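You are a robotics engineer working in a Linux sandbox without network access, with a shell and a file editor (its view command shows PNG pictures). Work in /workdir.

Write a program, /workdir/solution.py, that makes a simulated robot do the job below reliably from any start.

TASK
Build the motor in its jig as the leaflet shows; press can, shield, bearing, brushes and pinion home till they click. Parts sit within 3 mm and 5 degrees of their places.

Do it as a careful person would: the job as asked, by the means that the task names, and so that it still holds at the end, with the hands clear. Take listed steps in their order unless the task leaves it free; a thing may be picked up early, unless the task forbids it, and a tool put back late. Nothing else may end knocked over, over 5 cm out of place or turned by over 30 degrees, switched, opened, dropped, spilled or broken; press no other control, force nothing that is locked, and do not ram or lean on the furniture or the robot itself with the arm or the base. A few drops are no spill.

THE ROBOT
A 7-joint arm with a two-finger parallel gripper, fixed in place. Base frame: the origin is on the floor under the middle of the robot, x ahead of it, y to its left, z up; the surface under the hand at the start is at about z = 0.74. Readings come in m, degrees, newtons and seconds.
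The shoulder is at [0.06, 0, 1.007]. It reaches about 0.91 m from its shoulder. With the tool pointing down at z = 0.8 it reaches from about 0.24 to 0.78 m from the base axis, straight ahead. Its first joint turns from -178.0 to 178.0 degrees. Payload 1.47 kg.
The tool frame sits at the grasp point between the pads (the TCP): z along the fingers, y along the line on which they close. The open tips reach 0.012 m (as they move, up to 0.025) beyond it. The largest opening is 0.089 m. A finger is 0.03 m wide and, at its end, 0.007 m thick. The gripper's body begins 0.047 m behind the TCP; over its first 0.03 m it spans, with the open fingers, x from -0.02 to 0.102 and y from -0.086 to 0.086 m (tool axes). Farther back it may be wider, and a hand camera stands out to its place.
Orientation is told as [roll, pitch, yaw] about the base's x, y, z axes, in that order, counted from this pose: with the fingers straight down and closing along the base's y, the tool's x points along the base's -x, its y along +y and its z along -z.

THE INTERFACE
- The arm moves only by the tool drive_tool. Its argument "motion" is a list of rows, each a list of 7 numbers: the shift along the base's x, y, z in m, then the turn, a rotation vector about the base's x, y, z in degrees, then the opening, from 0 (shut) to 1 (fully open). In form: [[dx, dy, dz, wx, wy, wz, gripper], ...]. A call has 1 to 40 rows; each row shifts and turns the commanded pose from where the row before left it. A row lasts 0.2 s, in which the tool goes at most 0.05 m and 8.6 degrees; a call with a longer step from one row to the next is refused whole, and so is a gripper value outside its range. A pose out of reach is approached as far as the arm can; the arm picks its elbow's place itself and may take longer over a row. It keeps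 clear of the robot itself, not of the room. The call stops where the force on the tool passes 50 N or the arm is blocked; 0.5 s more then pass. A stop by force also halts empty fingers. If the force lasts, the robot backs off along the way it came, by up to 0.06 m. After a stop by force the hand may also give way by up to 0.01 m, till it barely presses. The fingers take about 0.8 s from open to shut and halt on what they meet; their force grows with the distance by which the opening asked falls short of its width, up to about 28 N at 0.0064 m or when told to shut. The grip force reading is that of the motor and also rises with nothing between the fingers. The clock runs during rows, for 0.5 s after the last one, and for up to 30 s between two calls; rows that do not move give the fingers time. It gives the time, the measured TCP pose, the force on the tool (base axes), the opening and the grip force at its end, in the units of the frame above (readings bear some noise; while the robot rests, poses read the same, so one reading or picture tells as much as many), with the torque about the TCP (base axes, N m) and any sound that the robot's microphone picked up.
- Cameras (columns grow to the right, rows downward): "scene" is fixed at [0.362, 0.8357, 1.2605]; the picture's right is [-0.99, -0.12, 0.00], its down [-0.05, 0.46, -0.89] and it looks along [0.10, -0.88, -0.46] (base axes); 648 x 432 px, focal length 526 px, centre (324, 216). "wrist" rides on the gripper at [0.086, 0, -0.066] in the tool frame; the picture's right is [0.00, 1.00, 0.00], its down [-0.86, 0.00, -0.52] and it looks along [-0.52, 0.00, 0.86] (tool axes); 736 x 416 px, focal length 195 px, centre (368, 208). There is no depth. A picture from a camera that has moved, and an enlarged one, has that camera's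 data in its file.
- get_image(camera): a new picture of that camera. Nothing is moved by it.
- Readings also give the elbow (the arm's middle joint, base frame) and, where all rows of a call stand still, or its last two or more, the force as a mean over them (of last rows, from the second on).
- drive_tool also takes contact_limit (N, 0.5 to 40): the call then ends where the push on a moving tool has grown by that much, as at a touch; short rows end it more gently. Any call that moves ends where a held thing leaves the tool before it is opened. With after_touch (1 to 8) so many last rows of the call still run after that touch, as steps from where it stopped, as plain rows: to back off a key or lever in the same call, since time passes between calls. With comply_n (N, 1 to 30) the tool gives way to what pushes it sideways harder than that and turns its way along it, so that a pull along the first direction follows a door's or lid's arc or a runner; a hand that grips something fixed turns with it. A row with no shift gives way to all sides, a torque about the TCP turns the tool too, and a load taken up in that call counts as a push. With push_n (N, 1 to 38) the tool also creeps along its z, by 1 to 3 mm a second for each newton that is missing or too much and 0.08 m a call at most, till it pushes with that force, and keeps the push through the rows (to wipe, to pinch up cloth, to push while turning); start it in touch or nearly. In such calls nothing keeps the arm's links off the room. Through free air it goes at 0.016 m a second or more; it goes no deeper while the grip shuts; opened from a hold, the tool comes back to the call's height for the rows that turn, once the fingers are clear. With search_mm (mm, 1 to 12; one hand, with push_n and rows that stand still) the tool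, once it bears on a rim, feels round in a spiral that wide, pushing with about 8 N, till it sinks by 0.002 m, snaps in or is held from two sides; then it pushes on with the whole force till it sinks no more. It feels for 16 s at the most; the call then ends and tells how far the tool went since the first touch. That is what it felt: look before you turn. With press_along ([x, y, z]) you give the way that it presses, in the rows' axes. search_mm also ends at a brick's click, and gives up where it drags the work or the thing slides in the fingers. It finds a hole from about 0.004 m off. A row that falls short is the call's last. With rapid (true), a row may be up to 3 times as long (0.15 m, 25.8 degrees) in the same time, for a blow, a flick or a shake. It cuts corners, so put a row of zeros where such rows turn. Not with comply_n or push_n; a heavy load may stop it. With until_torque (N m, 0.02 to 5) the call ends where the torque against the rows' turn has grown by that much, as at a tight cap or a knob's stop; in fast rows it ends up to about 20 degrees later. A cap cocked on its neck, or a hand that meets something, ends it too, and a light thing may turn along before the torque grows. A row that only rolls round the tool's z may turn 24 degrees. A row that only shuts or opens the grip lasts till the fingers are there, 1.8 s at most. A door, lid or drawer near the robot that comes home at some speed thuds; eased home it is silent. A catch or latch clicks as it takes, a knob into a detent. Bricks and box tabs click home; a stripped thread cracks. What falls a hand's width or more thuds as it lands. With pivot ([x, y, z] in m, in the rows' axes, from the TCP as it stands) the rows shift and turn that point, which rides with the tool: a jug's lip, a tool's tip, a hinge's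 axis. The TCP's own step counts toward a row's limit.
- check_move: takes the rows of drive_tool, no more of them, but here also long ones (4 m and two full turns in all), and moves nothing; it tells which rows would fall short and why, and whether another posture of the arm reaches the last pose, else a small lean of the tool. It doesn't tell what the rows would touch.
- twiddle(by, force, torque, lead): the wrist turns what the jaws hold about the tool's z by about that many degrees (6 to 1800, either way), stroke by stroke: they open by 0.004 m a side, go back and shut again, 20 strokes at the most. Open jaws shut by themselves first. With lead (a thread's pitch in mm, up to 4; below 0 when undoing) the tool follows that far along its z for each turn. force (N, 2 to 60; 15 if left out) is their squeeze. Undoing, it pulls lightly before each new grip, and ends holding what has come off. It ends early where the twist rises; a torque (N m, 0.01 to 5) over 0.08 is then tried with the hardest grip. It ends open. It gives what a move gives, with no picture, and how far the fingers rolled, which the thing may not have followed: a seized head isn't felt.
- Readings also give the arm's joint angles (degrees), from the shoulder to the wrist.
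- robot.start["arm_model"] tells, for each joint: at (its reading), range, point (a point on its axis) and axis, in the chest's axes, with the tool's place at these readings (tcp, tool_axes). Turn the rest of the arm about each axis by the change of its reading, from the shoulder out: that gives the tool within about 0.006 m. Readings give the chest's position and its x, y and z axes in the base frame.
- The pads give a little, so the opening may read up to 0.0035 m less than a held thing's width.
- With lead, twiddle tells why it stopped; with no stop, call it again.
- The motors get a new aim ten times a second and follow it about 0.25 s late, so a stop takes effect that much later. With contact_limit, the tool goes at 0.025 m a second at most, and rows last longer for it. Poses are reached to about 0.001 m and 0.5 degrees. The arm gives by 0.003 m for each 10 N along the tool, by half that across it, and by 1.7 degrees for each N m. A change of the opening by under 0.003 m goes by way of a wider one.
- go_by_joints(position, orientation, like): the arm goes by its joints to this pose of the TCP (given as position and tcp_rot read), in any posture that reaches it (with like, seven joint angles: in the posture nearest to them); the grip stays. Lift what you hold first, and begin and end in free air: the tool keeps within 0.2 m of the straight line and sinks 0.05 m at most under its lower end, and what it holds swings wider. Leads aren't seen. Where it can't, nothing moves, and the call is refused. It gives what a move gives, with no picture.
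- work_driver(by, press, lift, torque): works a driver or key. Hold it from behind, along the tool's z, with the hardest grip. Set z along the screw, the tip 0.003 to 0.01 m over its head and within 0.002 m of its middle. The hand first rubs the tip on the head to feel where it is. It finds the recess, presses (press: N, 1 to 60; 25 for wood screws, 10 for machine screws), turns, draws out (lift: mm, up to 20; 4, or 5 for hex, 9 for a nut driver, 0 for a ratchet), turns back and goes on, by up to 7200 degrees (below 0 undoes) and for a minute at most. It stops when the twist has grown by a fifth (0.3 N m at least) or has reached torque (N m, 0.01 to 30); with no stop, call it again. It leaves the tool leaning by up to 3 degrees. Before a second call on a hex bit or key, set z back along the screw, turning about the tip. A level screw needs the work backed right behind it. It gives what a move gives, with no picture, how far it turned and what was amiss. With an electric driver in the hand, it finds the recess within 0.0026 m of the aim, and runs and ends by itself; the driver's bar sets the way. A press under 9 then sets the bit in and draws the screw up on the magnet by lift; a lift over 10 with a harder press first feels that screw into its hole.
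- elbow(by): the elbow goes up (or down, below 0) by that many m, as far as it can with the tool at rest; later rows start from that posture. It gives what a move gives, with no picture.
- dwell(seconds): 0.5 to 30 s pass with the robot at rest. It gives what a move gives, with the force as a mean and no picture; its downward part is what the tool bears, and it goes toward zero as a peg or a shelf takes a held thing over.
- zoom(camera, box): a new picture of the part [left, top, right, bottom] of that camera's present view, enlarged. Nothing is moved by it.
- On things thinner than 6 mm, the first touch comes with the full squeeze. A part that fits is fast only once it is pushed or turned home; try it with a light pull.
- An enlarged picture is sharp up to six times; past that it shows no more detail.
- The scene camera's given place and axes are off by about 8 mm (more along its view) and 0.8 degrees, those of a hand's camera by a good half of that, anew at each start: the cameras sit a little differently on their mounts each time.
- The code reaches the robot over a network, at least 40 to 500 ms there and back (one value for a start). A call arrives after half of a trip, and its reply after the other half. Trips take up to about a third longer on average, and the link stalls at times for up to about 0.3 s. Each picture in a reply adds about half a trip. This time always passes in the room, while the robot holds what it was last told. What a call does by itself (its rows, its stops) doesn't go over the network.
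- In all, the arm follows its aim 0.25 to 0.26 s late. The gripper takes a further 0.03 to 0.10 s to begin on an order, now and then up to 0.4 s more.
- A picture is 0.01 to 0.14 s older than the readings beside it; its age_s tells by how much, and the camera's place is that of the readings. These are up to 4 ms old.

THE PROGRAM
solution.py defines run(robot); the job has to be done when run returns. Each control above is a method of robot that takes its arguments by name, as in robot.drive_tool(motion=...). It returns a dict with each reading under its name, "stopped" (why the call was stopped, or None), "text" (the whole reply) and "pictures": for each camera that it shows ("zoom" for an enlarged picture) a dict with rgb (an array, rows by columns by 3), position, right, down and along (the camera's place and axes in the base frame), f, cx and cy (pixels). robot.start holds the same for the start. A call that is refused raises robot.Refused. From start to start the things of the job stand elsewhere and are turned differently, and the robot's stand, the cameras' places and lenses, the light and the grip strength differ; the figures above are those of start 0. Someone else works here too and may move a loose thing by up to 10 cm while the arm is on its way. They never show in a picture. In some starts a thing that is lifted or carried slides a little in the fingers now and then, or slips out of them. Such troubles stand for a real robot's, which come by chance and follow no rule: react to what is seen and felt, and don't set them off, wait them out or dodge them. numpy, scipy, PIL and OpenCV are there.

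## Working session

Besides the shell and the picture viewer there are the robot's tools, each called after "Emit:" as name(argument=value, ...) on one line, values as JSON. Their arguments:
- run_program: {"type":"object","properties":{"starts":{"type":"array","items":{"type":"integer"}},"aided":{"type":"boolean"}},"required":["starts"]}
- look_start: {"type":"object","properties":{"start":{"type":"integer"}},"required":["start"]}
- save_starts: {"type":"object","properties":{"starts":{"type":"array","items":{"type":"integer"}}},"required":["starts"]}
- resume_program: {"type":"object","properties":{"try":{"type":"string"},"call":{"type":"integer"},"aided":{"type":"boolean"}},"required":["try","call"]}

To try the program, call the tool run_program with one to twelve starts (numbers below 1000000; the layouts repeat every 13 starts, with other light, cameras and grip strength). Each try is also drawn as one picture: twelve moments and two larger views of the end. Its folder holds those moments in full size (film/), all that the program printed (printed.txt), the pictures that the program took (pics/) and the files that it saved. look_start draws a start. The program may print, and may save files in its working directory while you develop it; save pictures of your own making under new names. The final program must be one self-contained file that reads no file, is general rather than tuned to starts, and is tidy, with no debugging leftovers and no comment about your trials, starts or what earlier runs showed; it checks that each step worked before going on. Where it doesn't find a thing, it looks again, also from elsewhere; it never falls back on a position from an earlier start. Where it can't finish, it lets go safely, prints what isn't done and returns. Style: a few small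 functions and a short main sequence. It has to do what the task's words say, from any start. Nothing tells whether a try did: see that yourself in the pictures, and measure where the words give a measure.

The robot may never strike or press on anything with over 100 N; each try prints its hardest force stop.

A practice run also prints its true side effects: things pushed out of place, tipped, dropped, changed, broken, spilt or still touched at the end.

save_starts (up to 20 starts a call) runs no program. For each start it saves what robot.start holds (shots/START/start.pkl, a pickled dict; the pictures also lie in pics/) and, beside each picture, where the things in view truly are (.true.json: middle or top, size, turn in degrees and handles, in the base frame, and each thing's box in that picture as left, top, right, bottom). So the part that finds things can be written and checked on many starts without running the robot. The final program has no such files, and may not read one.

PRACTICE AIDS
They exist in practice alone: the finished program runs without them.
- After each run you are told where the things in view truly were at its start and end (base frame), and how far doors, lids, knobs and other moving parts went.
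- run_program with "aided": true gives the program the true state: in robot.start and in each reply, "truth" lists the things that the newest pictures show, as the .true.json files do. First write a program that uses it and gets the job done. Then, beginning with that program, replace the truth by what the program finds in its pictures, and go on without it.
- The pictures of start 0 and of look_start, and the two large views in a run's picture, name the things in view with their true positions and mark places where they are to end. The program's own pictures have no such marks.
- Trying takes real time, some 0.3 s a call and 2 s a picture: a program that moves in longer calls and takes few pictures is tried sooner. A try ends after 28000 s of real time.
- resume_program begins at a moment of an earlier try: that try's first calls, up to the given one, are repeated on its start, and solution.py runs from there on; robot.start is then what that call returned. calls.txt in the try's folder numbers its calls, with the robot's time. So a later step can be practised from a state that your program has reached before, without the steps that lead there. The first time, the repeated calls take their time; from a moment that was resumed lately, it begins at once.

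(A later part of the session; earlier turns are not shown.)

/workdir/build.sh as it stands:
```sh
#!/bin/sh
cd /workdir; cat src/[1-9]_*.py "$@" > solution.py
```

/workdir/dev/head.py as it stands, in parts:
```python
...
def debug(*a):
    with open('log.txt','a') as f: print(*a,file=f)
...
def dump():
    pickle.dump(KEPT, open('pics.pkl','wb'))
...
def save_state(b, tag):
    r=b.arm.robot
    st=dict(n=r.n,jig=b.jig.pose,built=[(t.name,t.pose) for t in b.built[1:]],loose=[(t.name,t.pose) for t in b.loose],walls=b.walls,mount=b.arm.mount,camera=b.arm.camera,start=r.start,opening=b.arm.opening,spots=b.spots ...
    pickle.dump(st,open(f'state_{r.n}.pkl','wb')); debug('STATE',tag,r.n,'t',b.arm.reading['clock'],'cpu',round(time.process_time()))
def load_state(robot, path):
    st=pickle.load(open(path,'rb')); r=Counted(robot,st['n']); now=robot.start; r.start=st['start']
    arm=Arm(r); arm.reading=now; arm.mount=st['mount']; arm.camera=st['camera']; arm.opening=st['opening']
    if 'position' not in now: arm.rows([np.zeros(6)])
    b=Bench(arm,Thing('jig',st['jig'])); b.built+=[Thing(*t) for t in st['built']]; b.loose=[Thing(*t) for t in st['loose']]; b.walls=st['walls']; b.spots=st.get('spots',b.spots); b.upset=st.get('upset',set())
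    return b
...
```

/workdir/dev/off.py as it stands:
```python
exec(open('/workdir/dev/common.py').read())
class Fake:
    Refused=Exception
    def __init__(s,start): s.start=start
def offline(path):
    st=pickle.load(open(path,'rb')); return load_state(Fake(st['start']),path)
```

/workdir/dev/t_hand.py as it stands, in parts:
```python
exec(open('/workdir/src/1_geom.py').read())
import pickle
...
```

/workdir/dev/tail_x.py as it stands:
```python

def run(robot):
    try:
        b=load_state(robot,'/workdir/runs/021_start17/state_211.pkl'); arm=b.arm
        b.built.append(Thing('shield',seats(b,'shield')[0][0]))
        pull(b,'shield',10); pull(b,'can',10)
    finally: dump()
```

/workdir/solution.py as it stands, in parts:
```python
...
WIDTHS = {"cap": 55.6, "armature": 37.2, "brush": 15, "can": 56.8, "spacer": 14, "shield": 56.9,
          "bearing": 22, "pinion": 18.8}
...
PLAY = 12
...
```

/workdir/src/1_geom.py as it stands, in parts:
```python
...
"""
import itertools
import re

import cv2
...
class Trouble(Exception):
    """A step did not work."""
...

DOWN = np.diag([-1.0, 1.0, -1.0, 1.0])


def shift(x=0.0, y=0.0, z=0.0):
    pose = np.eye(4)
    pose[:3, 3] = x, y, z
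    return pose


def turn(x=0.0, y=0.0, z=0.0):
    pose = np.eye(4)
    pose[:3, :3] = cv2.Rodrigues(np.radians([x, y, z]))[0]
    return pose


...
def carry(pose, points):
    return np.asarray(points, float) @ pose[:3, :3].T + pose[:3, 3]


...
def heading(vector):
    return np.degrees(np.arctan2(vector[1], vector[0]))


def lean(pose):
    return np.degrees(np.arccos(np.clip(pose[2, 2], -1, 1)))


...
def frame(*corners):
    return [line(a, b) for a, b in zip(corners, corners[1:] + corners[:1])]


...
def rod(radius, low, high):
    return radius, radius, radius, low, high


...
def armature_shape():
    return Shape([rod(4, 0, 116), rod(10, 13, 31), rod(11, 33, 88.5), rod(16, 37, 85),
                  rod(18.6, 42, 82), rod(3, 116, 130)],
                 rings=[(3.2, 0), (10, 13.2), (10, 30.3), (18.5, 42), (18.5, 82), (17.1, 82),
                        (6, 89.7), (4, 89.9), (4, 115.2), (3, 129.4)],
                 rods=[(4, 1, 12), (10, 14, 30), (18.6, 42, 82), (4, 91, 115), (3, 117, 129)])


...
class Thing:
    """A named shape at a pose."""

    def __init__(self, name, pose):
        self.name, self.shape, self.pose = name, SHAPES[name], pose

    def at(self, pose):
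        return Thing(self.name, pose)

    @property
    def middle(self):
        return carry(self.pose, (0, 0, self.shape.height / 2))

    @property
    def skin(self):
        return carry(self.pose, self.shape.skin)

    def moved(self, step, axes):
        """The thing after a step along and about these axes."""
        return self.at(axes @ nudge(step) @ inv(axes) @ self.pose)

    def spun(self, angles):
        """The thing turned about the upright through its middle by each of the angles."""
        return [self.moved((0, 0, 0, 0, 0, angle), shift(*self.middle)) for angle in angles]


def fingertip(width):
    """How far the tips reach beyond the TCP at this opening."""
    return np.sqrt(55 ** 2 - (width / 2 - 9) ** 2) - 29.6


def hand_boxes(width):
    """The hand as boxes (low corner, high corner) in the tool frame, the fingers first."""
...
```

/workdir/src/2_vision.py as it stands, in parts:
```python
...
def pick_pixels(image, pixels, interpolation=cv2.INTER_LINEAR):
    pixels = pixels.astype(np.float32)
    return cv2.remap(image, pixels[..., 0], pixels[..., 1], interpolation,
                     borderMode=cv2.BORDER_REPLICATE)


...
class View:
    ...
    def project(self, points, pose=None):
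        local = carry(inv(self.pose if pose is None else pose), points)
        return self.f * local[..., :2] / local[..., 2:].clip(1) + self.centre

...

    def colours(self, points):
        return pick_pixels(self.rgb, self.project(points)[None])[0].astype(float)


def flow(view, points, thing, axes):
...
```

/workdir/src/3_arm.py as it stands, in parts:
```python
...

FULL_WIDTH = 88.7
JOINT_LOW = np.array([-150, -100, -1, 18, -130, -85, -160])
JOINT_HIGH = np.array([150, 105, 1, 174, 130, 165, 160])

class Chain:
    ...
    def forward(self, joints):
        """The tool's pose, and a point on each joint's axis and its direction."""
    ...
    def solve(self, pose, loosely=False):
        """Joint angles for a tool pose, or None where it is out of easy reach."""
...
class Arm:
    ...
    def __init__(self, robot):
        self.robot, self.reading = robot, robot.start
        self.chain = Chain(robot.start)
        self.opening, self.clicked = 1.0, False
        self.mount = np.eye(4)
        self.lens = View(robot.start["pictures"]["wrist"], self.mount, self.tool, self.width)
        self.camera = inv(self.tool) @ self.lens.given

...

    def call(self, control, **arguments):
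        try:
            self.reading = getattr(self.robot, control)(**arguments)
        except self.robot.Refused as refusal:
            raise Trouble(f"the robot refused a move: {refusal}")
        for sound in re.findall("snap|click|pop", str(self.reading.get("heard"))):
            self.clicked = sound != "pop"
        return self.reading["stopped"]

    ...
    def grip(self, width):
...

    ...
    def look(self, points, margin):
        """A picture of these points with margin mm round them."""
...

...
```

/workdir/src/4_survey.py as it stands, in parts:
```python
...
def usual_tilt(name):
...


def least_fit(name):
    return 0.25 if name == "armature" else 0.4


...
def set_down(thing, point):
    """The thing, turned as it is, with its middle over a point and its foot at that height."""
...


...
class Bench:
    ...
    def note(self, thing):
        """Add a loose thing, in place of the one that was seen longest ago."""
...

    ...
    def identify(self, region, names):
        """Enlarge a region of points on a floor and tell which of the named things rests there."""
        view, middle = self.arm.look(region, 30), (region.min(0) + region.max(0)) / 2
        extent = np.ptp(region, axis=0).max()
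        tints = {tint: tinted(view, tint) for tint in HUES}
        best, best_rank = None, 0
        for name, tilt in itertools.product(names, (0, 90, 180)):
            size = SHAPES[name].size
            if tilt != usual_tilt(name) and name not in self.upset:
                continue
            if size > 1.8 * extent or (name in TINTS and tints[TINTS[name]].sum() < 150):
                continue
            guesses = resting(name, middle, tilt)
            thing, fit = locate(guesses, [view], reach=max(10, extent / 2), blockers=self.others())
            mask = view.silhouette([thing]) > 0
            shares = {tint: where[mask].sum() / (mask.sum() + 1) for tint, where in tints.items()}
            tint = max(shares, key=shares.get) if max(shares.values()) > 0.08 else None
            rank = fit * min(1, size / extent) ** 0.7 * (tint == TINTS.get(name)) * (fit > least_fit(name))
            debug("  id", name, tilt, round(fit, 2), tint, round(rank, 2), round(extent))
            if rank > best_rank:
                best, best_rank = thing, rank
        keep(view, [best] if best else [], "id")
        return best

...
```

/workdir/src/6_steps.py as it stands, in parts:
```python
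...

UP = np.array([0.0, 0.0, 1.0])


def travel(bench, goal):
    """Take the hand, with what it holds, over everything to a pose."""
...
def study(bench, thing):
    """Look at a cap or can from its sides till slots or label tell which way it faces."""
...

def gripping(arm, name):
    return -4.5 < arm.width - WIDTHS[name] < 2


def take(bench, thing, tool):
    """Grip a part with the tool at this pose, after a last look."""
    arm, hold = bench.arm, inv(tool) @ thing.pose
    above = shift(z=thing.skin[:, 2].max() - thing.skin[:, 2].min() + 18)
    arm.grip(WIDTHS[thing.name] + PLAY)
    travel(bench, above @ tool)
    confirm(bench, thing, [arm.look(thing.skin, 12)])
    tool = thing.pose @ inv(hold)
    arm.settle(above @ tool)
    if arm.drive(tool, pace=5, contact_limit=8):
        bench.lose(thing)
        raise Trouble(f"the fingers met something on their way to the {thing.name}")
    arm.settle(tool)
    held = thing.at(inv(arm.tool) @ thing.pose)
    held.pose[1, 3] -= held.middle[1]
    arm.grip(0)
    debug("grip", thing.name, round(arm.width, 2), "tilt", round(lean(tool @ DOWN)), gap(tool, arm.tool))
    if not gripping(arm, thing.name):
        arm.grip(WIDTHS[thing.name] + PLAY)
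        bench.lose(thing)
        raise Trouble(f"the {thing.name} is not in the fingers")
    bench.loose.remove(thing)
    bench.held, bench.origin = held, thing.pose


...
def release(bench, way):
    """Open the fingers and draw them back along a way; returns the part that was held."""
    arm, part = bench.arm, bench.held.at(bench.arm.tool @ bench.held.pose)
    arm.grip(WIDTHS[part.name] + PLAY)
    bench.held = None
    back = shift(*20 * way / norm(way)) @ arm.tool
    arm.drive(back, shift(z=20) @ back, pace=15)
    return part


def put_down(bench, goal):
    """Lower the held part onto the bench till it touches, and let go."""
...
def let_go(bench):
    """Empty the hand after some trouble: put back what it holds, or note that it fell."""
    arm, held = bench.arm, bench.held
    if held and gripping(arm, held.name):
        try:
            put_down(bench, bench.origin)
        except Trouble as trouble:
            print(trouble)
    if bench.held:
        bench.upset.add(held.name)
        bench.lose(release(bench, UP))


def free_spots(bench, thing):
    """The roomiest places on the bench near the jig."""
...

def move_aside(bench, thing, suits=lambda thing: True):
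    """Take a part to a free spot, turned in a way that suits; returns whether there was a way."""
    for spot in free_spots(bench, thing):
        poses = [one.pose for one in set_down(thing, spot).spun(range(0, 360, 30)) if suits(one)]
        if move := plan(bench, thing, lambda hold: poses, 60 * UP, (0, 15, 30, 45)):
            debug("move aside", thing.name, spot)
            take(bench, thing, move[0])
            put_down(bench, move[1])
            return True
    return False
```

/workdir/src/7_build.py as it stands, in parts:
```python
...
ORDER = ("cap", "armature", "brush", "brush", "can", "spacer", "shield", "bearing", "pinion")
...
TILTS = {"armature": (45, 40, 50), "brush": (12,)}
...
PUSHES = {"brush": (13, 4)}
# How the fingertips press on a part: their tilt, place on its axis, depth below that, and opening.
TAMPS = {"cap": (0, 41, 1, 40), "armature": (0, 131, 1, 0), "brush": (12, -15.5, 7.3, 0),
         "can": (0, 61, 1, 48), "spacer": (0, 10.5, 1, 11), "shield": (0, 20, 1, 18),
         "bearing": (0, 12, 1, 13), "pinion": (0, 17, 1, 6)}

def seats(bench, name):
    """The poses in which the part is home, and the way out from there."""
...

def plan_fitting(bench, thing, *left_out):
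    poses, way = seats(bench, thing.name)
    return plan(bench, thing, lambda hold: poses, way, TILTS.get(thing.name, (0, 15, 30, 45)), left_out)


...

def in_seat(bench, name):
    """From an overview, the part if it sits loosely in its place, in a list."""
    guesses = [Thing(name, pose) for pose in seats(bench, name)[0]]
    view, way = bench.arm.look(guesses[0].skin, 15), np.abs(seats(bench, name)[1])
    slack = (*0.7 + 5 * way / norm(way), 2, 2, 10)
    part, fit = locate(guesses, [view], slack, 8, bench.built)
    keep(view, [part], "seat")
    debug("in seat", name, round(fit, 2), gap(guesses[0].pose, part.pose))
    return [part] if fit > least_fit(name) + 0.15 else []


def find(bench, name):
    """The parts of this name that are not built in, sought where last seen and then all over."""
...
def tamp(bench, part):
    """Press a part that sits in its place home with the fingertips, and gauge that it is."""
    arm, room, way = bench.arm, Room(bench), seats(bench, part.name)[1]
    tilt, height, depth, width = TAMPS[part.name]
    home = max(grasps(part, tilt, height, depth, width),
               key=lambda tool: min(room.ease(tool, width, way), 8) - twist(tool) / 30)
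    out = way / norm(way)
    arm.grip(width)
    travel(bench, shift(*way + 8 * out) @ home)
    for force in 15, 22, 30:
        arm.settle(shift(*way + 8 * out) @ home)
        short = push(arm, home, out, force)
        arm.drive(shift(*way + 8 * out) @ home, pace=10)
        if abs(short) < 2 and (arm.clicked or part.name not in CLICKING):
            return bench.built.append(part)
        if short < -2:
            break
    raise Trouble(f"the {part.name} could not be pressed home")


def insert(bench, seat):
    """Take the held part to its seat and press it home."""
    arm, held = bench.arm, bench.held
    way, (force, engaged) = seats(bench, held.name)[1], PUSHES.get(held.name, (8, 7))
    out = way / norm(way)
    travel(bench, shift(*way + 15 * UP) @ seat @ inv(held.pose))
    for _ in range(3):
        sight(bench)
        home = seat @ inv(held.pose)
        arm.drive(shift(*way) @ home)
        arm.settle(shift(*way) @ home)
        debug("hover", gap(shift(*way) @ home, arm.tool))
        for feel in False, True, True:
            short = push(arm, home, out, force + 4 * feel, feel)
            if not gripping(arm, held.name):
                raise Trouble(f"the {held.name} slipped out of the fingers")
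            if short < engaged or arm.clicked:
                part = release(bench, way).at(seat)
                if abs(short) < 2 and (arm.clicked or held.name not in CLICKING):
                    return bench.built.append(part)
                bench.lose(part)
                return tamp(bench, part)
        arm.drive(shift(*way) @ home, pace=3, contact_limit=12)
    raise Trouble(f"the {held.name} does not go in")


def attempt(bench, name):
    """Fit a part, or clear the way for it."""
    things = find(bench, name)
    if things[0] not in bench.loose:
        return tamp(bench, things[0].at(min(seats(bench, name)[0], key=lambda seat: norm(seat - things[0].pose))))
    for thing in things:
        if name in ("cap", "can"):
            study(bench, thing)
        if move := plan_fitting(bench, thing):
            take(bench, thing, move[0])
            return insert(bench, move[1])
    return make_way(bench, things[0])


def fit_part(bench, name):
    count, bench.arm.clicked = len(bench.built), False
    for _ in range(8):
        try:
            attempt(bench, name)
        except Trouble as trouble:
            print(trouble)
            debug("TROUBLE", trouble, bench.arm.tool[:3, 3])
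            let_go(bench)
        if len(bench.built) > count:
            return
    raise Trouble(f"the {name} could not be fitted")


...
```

```bash
cd /workdir; cp -r src /workdir/dev/src_ctx3; python3 - <<'EOF'
import re
def sub(path,a,b,n=1):
    s=open(path).read(); assert s.count(a)>=1,(path,a); 
    if n==1: assert s.count(a)==1,(path,a,s.count(a))
    open(path,'w').write(s.replace(a,b))
sub('src/1_geom.py','import itertools\nimport re\n','import itertools\nfrom collections import namedtuple\n')
sub('src/3_arm.py','''        for sound in re.findall("snap|click|pop", str(self.reading.get("heard"))):
            self.clicked = sound != "pop"
''','''        self.clicked |= any(sound in str(self.reading.get("heard")) for sound in ("snap", "click"))
''')
sub('src/3_arm.py','FULL_WIDTH = 88.7\n','FULL_WIDTH = 88.7\nPLAY = 12\n')
sub('src/3_arm.py','self.opening, self.clicked = 1.0, False','self.opening, self.span, self.clicked = 1.0, 0.0, False')
sub('src/3_arm.py','''    def call(self, control''','''    @property
    def holding(self):
        """Whether the fingers are shut on something as wide as the span."""
        return -4.5 < self.width - self.span < 2

    def call(self, control''')
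sub('src/2_vision.py','''
    def colours(self, points):
        return pick_pixels(self.rgb, self.project(points)[None])[0].astype(float)
''','')
sub('src/4_survey.py','''def least_fit(name):''','''def fallen(thing):
    """By how many quarter turns a thing is off its usual way up."""
    return round(abs(lean(thing.pose) - usual_tilt(thing.name)) / 90)


def least_fit(name):''')
sub('src/4_survey.py','''(fit > least_fit(name))
            debug(''','''(fit > least_fit(name))
            rank *= 0.8 if fallen(thing) else 1
            debug(''')
EOF
cat > src/5_plan.py <<'EOF'


# ---------------------------------------------------------------- planning

# Where on its axis a part is pinched, how wide it is there, how far below that the fingers
# reach, and how far the hand rolls round the axis to reach a far part; the best come first.
Pinch = namedtuple("Pinch", "height width depth roll", defaults=[0])
PINCHES = {
    "cap": [Pinch(22, 55.6, 12.5), Pinch(26, 55.6, 8)],
    "armature": [Pinch(66, 37.2, 15.5), Pinch(66, 37.2, 9), Pinch(22, 20, 6, 28)],
    "brush": [Pinch(0, 15, 5.8), Pinch(9, 15, 5)],
    "can": [Pinch(44, 56.8, 14), Pinch(30, 56.8, 12)],
    "spacer": [Pinch(5.5, 14, 3.3)],
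    "shield": [Pinch(9.3, 56.9, 3.8)],
    "bearing": [Pinch(8.8, 22, 2), Pinch(6, 22, 3.5)],
    "pinion": [Pinch(9, 18.8, 5.5)],
}
FLATS = {"cap": range(0, 360, 90), "brush": range(0, 360, 90), "pinion": range(15, 360, 30)}
Move = namedtuple("Move", "tool width goal")


class Room:
    """The obstacles round the hand, as points that each want a margin kept."""

    def __init__(self, bench, *left_out):
        parts = [(thing.skin, 0.4 if thing in bench.built else 3) for thing in bench.others(*left_out)]
        parts += [(bench.walls, 8)]
        self.points = np.vstack([points for points, _ in parts])
        self.margins = np.concatenate([np.full(len(points), margin) for points, margin in parts])
        self.chain, self.eye, self.level = bench.arm.chain, bench.arm.camera[:3, 3], bench.level

    def round_hand(self, tool, width, floor=1):
        """The free space under the hand and beside it."""
        boxes = hand_boxes(width)
        middles, halves = boxes.mean(1), np.ptp(boxes, axis=1) / 2
        lowest = (carry(tool, middles)[:, 2] - halves @ np.abs(tool[2, :3])).min()
        local = carry(inv(tool), self.points)
        near = (np.abs(local - (25, 0, -130)) < (110, 110, 185)).all(1)
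        outside = np.abs(local[near, None] - middles) - halves
        distance = (norm(outside.clip(0), axis=2) + outside.max(2).clip(None, 0)).min(1)
        return lowest - self.level - floor, (distance - self.margins[near]).min(initial=25)

    def round_thing(self, thing, floor=0):
        near = norm(self.points - thing.middle, axis=1) < thing.shape.size + 25
        distance = thing.shape.distance(carry(inv(thing.pose), self.points[near]))
        return thing.skin[:, 2].min() - self.level - floor, (distance - self.margins[near]).min(initial=25)

    def round_arm(self, tool):
        """The free space round the forearm and wrist; negative where the pose is out of reach."""
        joints = self.chain.solve(tool)
        if joints is None:
            return -1
        spine = np.linspace(*self.chain.forward(joints)[1][3:5], 9)
        apart = norm(self.points[::3, None] - spine, axis=2).min()
        return min(apart, spine[:, 2].min() - self.level) - 62

    def ease(self, tool, width, way):
        """How much room a hand has that comes to a pose along a way, closes and opens; at most 12."""
        worst = 12
        for part, play in (0, 0), (0, PLAY), (0.3, PLAY), (1, PLAY):
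            under, beside = self.round_hand(shift(*np.multiply(way, part)) @ tool, width + play)
            worst = min(worst, beside, under if under < 0 else 12)
            if worst < 0:
                return worst
        return min(worst, self.round_arm(tool), self.round_arm(shift(z=110) @ tool))

    def blind(self, tool, point):
        """Whether something stands between the camera and a point."""
        sight = np.linspace(carry(tool, self.eye), point, 30)[:-3]
        return norm(self.points[::2, None] - sight, axis=2).min() < 5

    def raised(self, tool, width, held):
        """The lowest pose over this one at which the hand and what it holds pass over all."""
        while min(*self.round_hand(tool, width, 58),
                  *(self.round_thing(held.at(tool @ held.pose), 58) if held else ())) < 12:
            tool = shift(z=10) @ tool
        return tool


def grasps(thing, pinch, tilt):
    """Tool poses that pinch a resting part across its axis, with the hand leaning by tilt."""
    depth, sine, cosine = pinch.depth, np.sin(np.radians(max(tilt, 0.1))), np.cos(np.radians(tilt))
    ahead = (min(depth * cosine / sine, (30 - depth * sine) / cosine) - depth * sine / cosine) / 2
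    if abs(lean(thing.pose) - 90) < 45:
        yaws = heading(thing.pose[:, 2]) + np.array([0, 180])
    else:
        yaws = heading(thing.pose[:, 1]) + np.array(FLATS.get(thing.name, range(0, 360, 15)))
    point, tip = carry(thing.pose, (0, 0, pinch.height)), fingertip(pinch.width)
    return [shift(*point) @ turn(z=yaw) @ turn(x=roll) @ shift(-side * ahead, 0, -depth)
            @ turn(y=-side * tilt) @ shift(side * 15, 0, tip) @ DOWN
            for yaw in yaws for roll in {pinch.roll, -pinch.roll} for side in (1, -1)[:1 + (tilt > 0)]]


def twist(tool):
    """How far the hand is turned from facing straight out from the robot."""
    return abs((heading(tool[:, 0]) - heading(tool[:, 3]) + 180) % 360 - 180)


def plan(room, thing, goals, way, tilts):
    """The best move that takes a part to one of its goals, which it enters against a way; or None.

    goals gives the part's possible poses for a hold, that is its pose in the tool's frame.
    """
    options = []
    for pinch, tilt in itertools.product(PINCHES[thing.name], tilts):
        takes = [(room.ease(tool, pinch.width, 60 * UP), tool) for tool in grasps(thing, pinch, tilt)]
        for ease, tool in sorted(takes, key=lambda take: -take[0]):
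            hold = inv(tool) @ thing.pose
            for goal in goals(hold) if ease >= 0 and len(options) < 13 else ():
                put, over = goal @ inv(hold), thing.at(shift(*way) @ goal).middle
                if lean(put @ DOWN) < max(52, *tilts) + 1 and (there := room.ease(put, pinch.width, way)) >= 0:
                    merit = min(ease, 8) + min(there, 8) - twist(put) / 30
                    merit -= 5 * room.blind(shift(z=35) @ tool, thing.middle)
                    if not room.blind(shift(*way) @ put, over):
                        options.append((merit, Move(tool, pinch.width, goal)))
        if options:
            return max(options, key=lambda option: option[0])[1]
    return None
EOF
python3 - <<'EOF'
def sub(path,a,b,n=1):
    s=open(path).read(); assert s.count(a)>=1,(path,a); 
    if n==1: assert s.count(a)==1,(path,a,s.count(a))
    open(path,'w').write(s.replace(a,b))
import os; os.chdir('/workdir')
sub('src/1_geom.py','DOWN = np.diag([-1.0, 1.0, -1.0, 1.0])\n','DOWN = np.diag([-1.0, 1.0, -1.0, 1.0])\nUP = np.array([0.0, 0.0, 1.0])\n')
p='src/6_steps.py'
sub(p,'UP = np.array([0.0, 0.0, 1.0])\n\n\n','')
sub(p,'''def gripping(arm, name):
    return -4.5 < arm.width - WIDTHS[name] < 2


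def take(bench, thing, tool):
    """Grip a part with the tool at this pose, after a last look."""
    arm, hold = bench.arm, inv(tool) @ thing.pose
''','''def check_hold(bench):
    if not bench.arm.holding:
        raise Trouble(f"the {bench.held.name} slipped out of the fingers")


def take(bench, thing, move):
    """Grip a part as planned, after a last look."""
    arm, hold = bench.arm, inv(move.tool) @ thing.pose
''')
sub(p,'''    arm.grip(WIDTHS[thing.name] + PLAY)
    travel(bench, above @ tool)
''','''    arm.span = move.width
    arm.grip(arm.span + PLAY)
    travel(bench, above @ move.tool)
''')
sub(p,'''    if not gripping(arm, thing.name):
        arm.grip(WIDTHS[thing.name] + PLAY)
''','''    if not arm.holding:
        arm.grip(arm.span + PLAY)
''')
sub(p,'''    arm, held = bench.arm, bench.held
    if not gripping(arm, held.name):
        raise Trouble(f"the {held.name} slipped out of the fingers")
    part =''','''    arm, held = bench.arm, bench.held
    check_hold(bench)
    part =''')
sub(p,'arm.grip(WIDTHS[part.name] + PLAY)','arm.grip(arm.span + PLAY)')
sub(p,'''    if not gripping(arm, held.name):
        raise Trouble(f"the {held.name} slipped out of the fingers")
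    bench.note(release(bench, UP))''','''    check_hold(bench)
    part = release(bench, UP)
    bench.note(set_down(part.at(goal), (*part.middle[:2], bench.level)))''')
sub(p,'if held and gripping(arm, held.name):','if held and arm.holding:')
s=open(p).read(); s=s[:s.index('def move_aside')]
s+='''def plan_aside(bench, room, thing, suits=lambda thing: True):
    """A move that takes a part to a free spot, turned in a way that suits; or None."""
    if plan(room, thing, lambda hold: [thing.pose], 60 * UP, LEANS):
        for spot in free_spots(bench, thing):
            poses = [one.pose for one in set_down(thing, spot).spun(range(0, 360, 30)) if suits(one)]
            if move := plan(room, thing, lambda hold: poses, 60 * UP, LEANS):
                return move
    return None


def plan_righting(bench, room, thing):
    """A move that gives a fallen part a quarter turn toward its usual way up; or None."""
    def goals(hold):
        turned = [thing.at(thing.pose @ turn(*angle * hold[1, :3])) for angle in (90, -90)]
        return [one.pose for part in turned if fallen(part) < fallen(thing)
                for one in set_down(part, spot + drop * UP).spun(range(0, 360, 45))]

    for spot, drop in itertools.product(free_spots(bench, thing), (0, 7, 14)):
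        if move := plan(room, thing, goals, 60 * UP, (58, 32)):
            return move
    return None


def move_aside(bench, thing, move):
    debug("move aside", thing.name, move.goal[:3, 3], round(lean(thing.pose)), round(lean(move.goal)))
    take(bench, thing, move)
    put_down(bench, move.goal)
'''
open(p,'w').write(s)
sub('src/5_plan.py','Move = namedtuple','LEANS = (0, 15, 30, 45)\nMove = namedtuple')
p='src/7_build.py'
s=open(p).read()
a=s.index('def plan_fitting'); b=s.index('def in_seat')
s=s[:a]+'''def plan_fitting(bench, room, thing):
    poses, way = seats(bench, thing.name)
    return plan(room, thing, lambda hold: poses, way, TILTS.get(thing.name, LEANS))


def plan_relay(bench, room, thing):
    """A move that leaves a part easier to fit; or None."""
    if fallen(thing):
        return plan_righting(bench, room, thing)
    return plan_aside(bench, room, thing, lambda moved: plan_fitting(bench, room, moved))


def make_way(bench, thing):
    """Move a part that cannot be fitted from where it lies, or else what is in its way."""
    def helps(*parts):
        room = Room(bench, thing, *parts)
        return plan_fitting(bench, room, thing) or plan_relay(bench, room, thing)

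    def nearness(other):
        return min(norm(other.middle - near.middle) for near in (thing, bench.jig))

    if move := plan_relay(bench, Room(bench, thing), thing):
        return move_aside(bench, thing, move)
    others = [other for other in bench.others(thing, *bench.built) if other.name in ORDER]
    others = sorted((other for other in others if nearness(other) < 250), key=nearness)
    if helps(*others):
        for other in itertools.chain(filter(helps, others), others):
            if move := plan_aside(bench, Room(bench, other), other):
                return move_aside(bench, other, move)
    raise Trouble(f"there is no way to take the {thing.name} to its place")


'''+s[b:]
open(p,'w').write(s)
sub(p,'''# How the fingertips press on a part: their tilt, place on its axis, depth below that, and opening.
TAMPS = {"cap": (0, 41, 1, 40), "armature": (0, 131, 1, 0), "brush": (12, -15.5, 7.3, 0),
         "can": (0, 61, 1, 48), "spacer": (0, 10.5, 1, 11), "shield": (0, 20, 1, 18),
         "bearing": (0, 12, 1, 13), "pinion": (0, 17, 1, 6)}''','''# Where the fingertips are when they have pressed a part home.
TAMPS = {"cap": Pinch(41, 40, 1), "armature": Pinch(131, 0, 1), "brush": Pinch(-15.5, 0, 7.3),
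         "can": Pinch(61, 48, 1), "spacer": Pinch(10.5, 11, 1), "shield": Pinch(20, 18, 1),
         "bearing": Pinch(12, 13, 1), "pinion": Pinch(17, 6, 1)}''')
sub(p,'''    tilt, height, depth, width = TAMPS[part.name]
    home = max(grasps(part, tilt, height, depth, width),
               key=lambda tool: min(room.ease(tool, width, way), 8) - twist(tool) / 30)
    out = way / norm(way)
    arm.grip(width)
''','''    tips, out = TAMPS[part.name], way / norm(way)
    home = max(grasps(part, tips, 12 if part.name == "brush" else 0),
               key=lambda tool: min(room.ease(tool, tips.width, way), 8) - twist(tool) / 30)
    arm.grip(tips.width)
''')
sub(p,'''            if not gripping(arm, held.name):
                raise Trouble(f"the {held.name} slipped out of the fingers")
''','''            check_hold(bench)
''')
sub(p,'''    things = find(bench, name)
''','''    for other in {thing.name for thing in bench.lost} - {name}:
        find(bench, other)
    things = find(bench, name)
''')
sub(p,'''        if name in ("cap", "can"):
            study(bench, thing)
        if move := plan_fitting(bench, thing):
            take(bench, thing, move[0])
            return insert(bench, move[1])
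''','''        if fallen(thing):
            continue
        if name in ("cap", "can"):
            study(bench, thing)
        if move := plan_fitting(bench, Room(bench, thing), thing):
            take(bench, thing, move)
            return insert(bench, move.goal)
''')
sub(p,'for _ in range(8):','for _ in range(10):')
EOF
cat > dev/t10.py <<'EOF'
exec(open('/workdir/dev/off.py').read())
b=offline('/workdir/runs/021_start19/state_75.pkl')
a=[t for t in b.loose if t.name=='armature'][0]
t0=time.time(); print(plan_fitting(b,Room(b,a),a),time.time()-t0)
m=plan_relay(b,Room(b,a),a); print(m,time.time()-t0, b.arm.chain.solve(m.tool))
for n in ('cap','can','shield','pinion','spacer','bearing','brush'):
  for tilt in (0,90,180):
    t=set_down(Thing(n,turn(y=tilt)),(480,-100,b.level)).spun([40])[0]
    if fallen(t):
        t0=time.time(); m=plan_righting(b,Room(b),t)
        print(n,tilt,None if m is None else (round(lean(m.tool@DOWN)),round(lean(m.goal)),round(t.at(m.goal).skin[:,2].min()-b.level)),round(time.time()-t0,1))
EOF
python3 dev/t10.py
```

```text
None 0.48855161666870117
Move(tool=array([[  0.41,  -0.84,   0.35, 679.16],
       [ -0.88,  -0.27,   0.38, 545.16],
       [ -0.23,  -0.47,  -0.85, 777.24],
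       [  0.  ,   0.  ,   0.  ,   1.  ]]), width=20, goal=array([[  0.  ,  -0.67,  -0.74, 687.55],
       [ -0.  ,  -0.74,   0.67,  81.57],
       [ -1.  ,  -0.  ,  -0.  , 757.46],
       [  0.  ,   0.  ,   0.  ,   1.  ]])) 7.79149603843689 [ 40.9   71.9    0.    47.3    6.74  29.66 104.63]
cap 90 (32, 0, 0) 0.2
cap 180 (58, 90, 0) 0.3
can 90 (58, 0, 0) 0.2
can 180 (58, 90, 0) 0.4
shield 90 (58, 0, 14) 0.3
shield 180 (58, 90, 0) 0.6
pinion 90 (58, 0, 14) 0.4
pinion 180 (58, 90, 14) 1.8
spacer 90 (58, 0, 14) 0.4
spacer 180 None 0.5
bearing 90 (58, 0, 14) 0.5
bearing 180 (58, 90, 14) 3.1
brush 0 (58, 90, 14) 0.6
brush 180 (58, 90, 14) 1.2
```

```bash
cd /workdir; cat > dev/tail_res.py <<'EOF'

_attempt=attempt
def attempt(b,name):
    save_state(b,name); return _attempt(b,name)
def run(robot):
    b=load_state(robot,'/workdir/runs/STATEPATH')
    try:
        for name in ORDER[len(b.built)-1:][:COUNT]: fit_part(b,name)
    finally: dump(); debug('END cpu',round(time.process_time()))
EOF
cat > res.sh <<'EOF'
#!/bin/sh
# res.sh RUN N COUNT : build a program that resumes from runs/RUN/state_N.pkl and fits COUNT parts
cd /workdir; sed "s#STATEPATH#$1/state_$2.pkl#; s#COUNT#$3#" dev/tail_res.py > dev/tail_x.py; ./build.sh dev/head.py dev/tail_x.py
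EOF
chmod +x res.sh; ./res.sh 021_start19 75 1
```

```text
(no output)
```

Emit:
resume_program(try="021_start19", call=75)

```text
start 19: the program crashed; ended at 340 s after 105 calls; force stops 0; side effects: none; picture: runs/023_start19/film.png
truly, at the start (base frame, m): brush end cap middle [0.649, 0.271, 0.76], turned -86.0 degrees; wound armature middle [0.674, 0.591, 0.759], turned -162.0 degrees; brass spacer middle [0.419, 0.284, 0.745], turned 50.0 degrees; motor can middle [0.596, 0.414, 0.77], turned -122.0 degrees; front shield middle [0.402, 0.104, 0.749], turned -138.0 degrees; front bearing middle [0.438, 0.332, 0.745], turned 103.0 degrees; brush cartridge middle [0.51, 0.19, 0.747], turned -7.0 degrees; brush cartridge middle [0.511, 0.066, 0.747], turned 4.0 degrees; motor pinion middle [0.388, 0.346, 0.748], turned 157.0 degrees; leaflet middle [0.875, 0.2, 0.873], turned -95.0 degrees
truly, at the end (base frame, m): brush end cap middle [0.54, 0.3, 0.78], turned -90.0 degrees; wound armature middle [0.72, 0.551, 0.759], turned -154.0 degrees; brass spacer middle [0.419, 0.284, 0.745], turned 50.0 degrees; motor can middle [0.596, 0.414, 0.77], turned -122.0 degrees; front shield middle [0.402, 0.104, 0.749], turned -138.0 degrees; front bearing middle [0.438, 0.332, 0.745], turned 103.0 degrees; brush cartridge middle [0.51, 0.19, 0.747], turned -7.0 degrees; brush cartridge middle [0.511, 0.066, 0.747], turned 4.0 degrees; motor pinion middle [0.388, 0.346, 0.748], turned 157.0 degrees; armature stand middle [0.54, 0.535, 0.756], turned -90.0 degrees
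the armature is not in the fingers
the armature is not in the fingers
the armature is no longer where it was
the fingers met something on their way to the armature
the armature is not in the fingers
the fingers met something on their way to the armature
the fingers met something on their way to the armature
the fingers met something on their way to the armature
there is no way to take the armature to its place
there is no way to take the armature to its place
Traceback (most recent call last):
  File "solution.py", line 1397, in run
    for name in ORDER[len(b.built)-1:][:1]: fit_part(b,name)
                                            ~~~~~~~~^^^^^^^^
  File "solution.py", line 1334, in fit_part
    raise Trouble(f"the {name} could not be fitted")
<run_path>.Trouble: the armature could not be fitted
```

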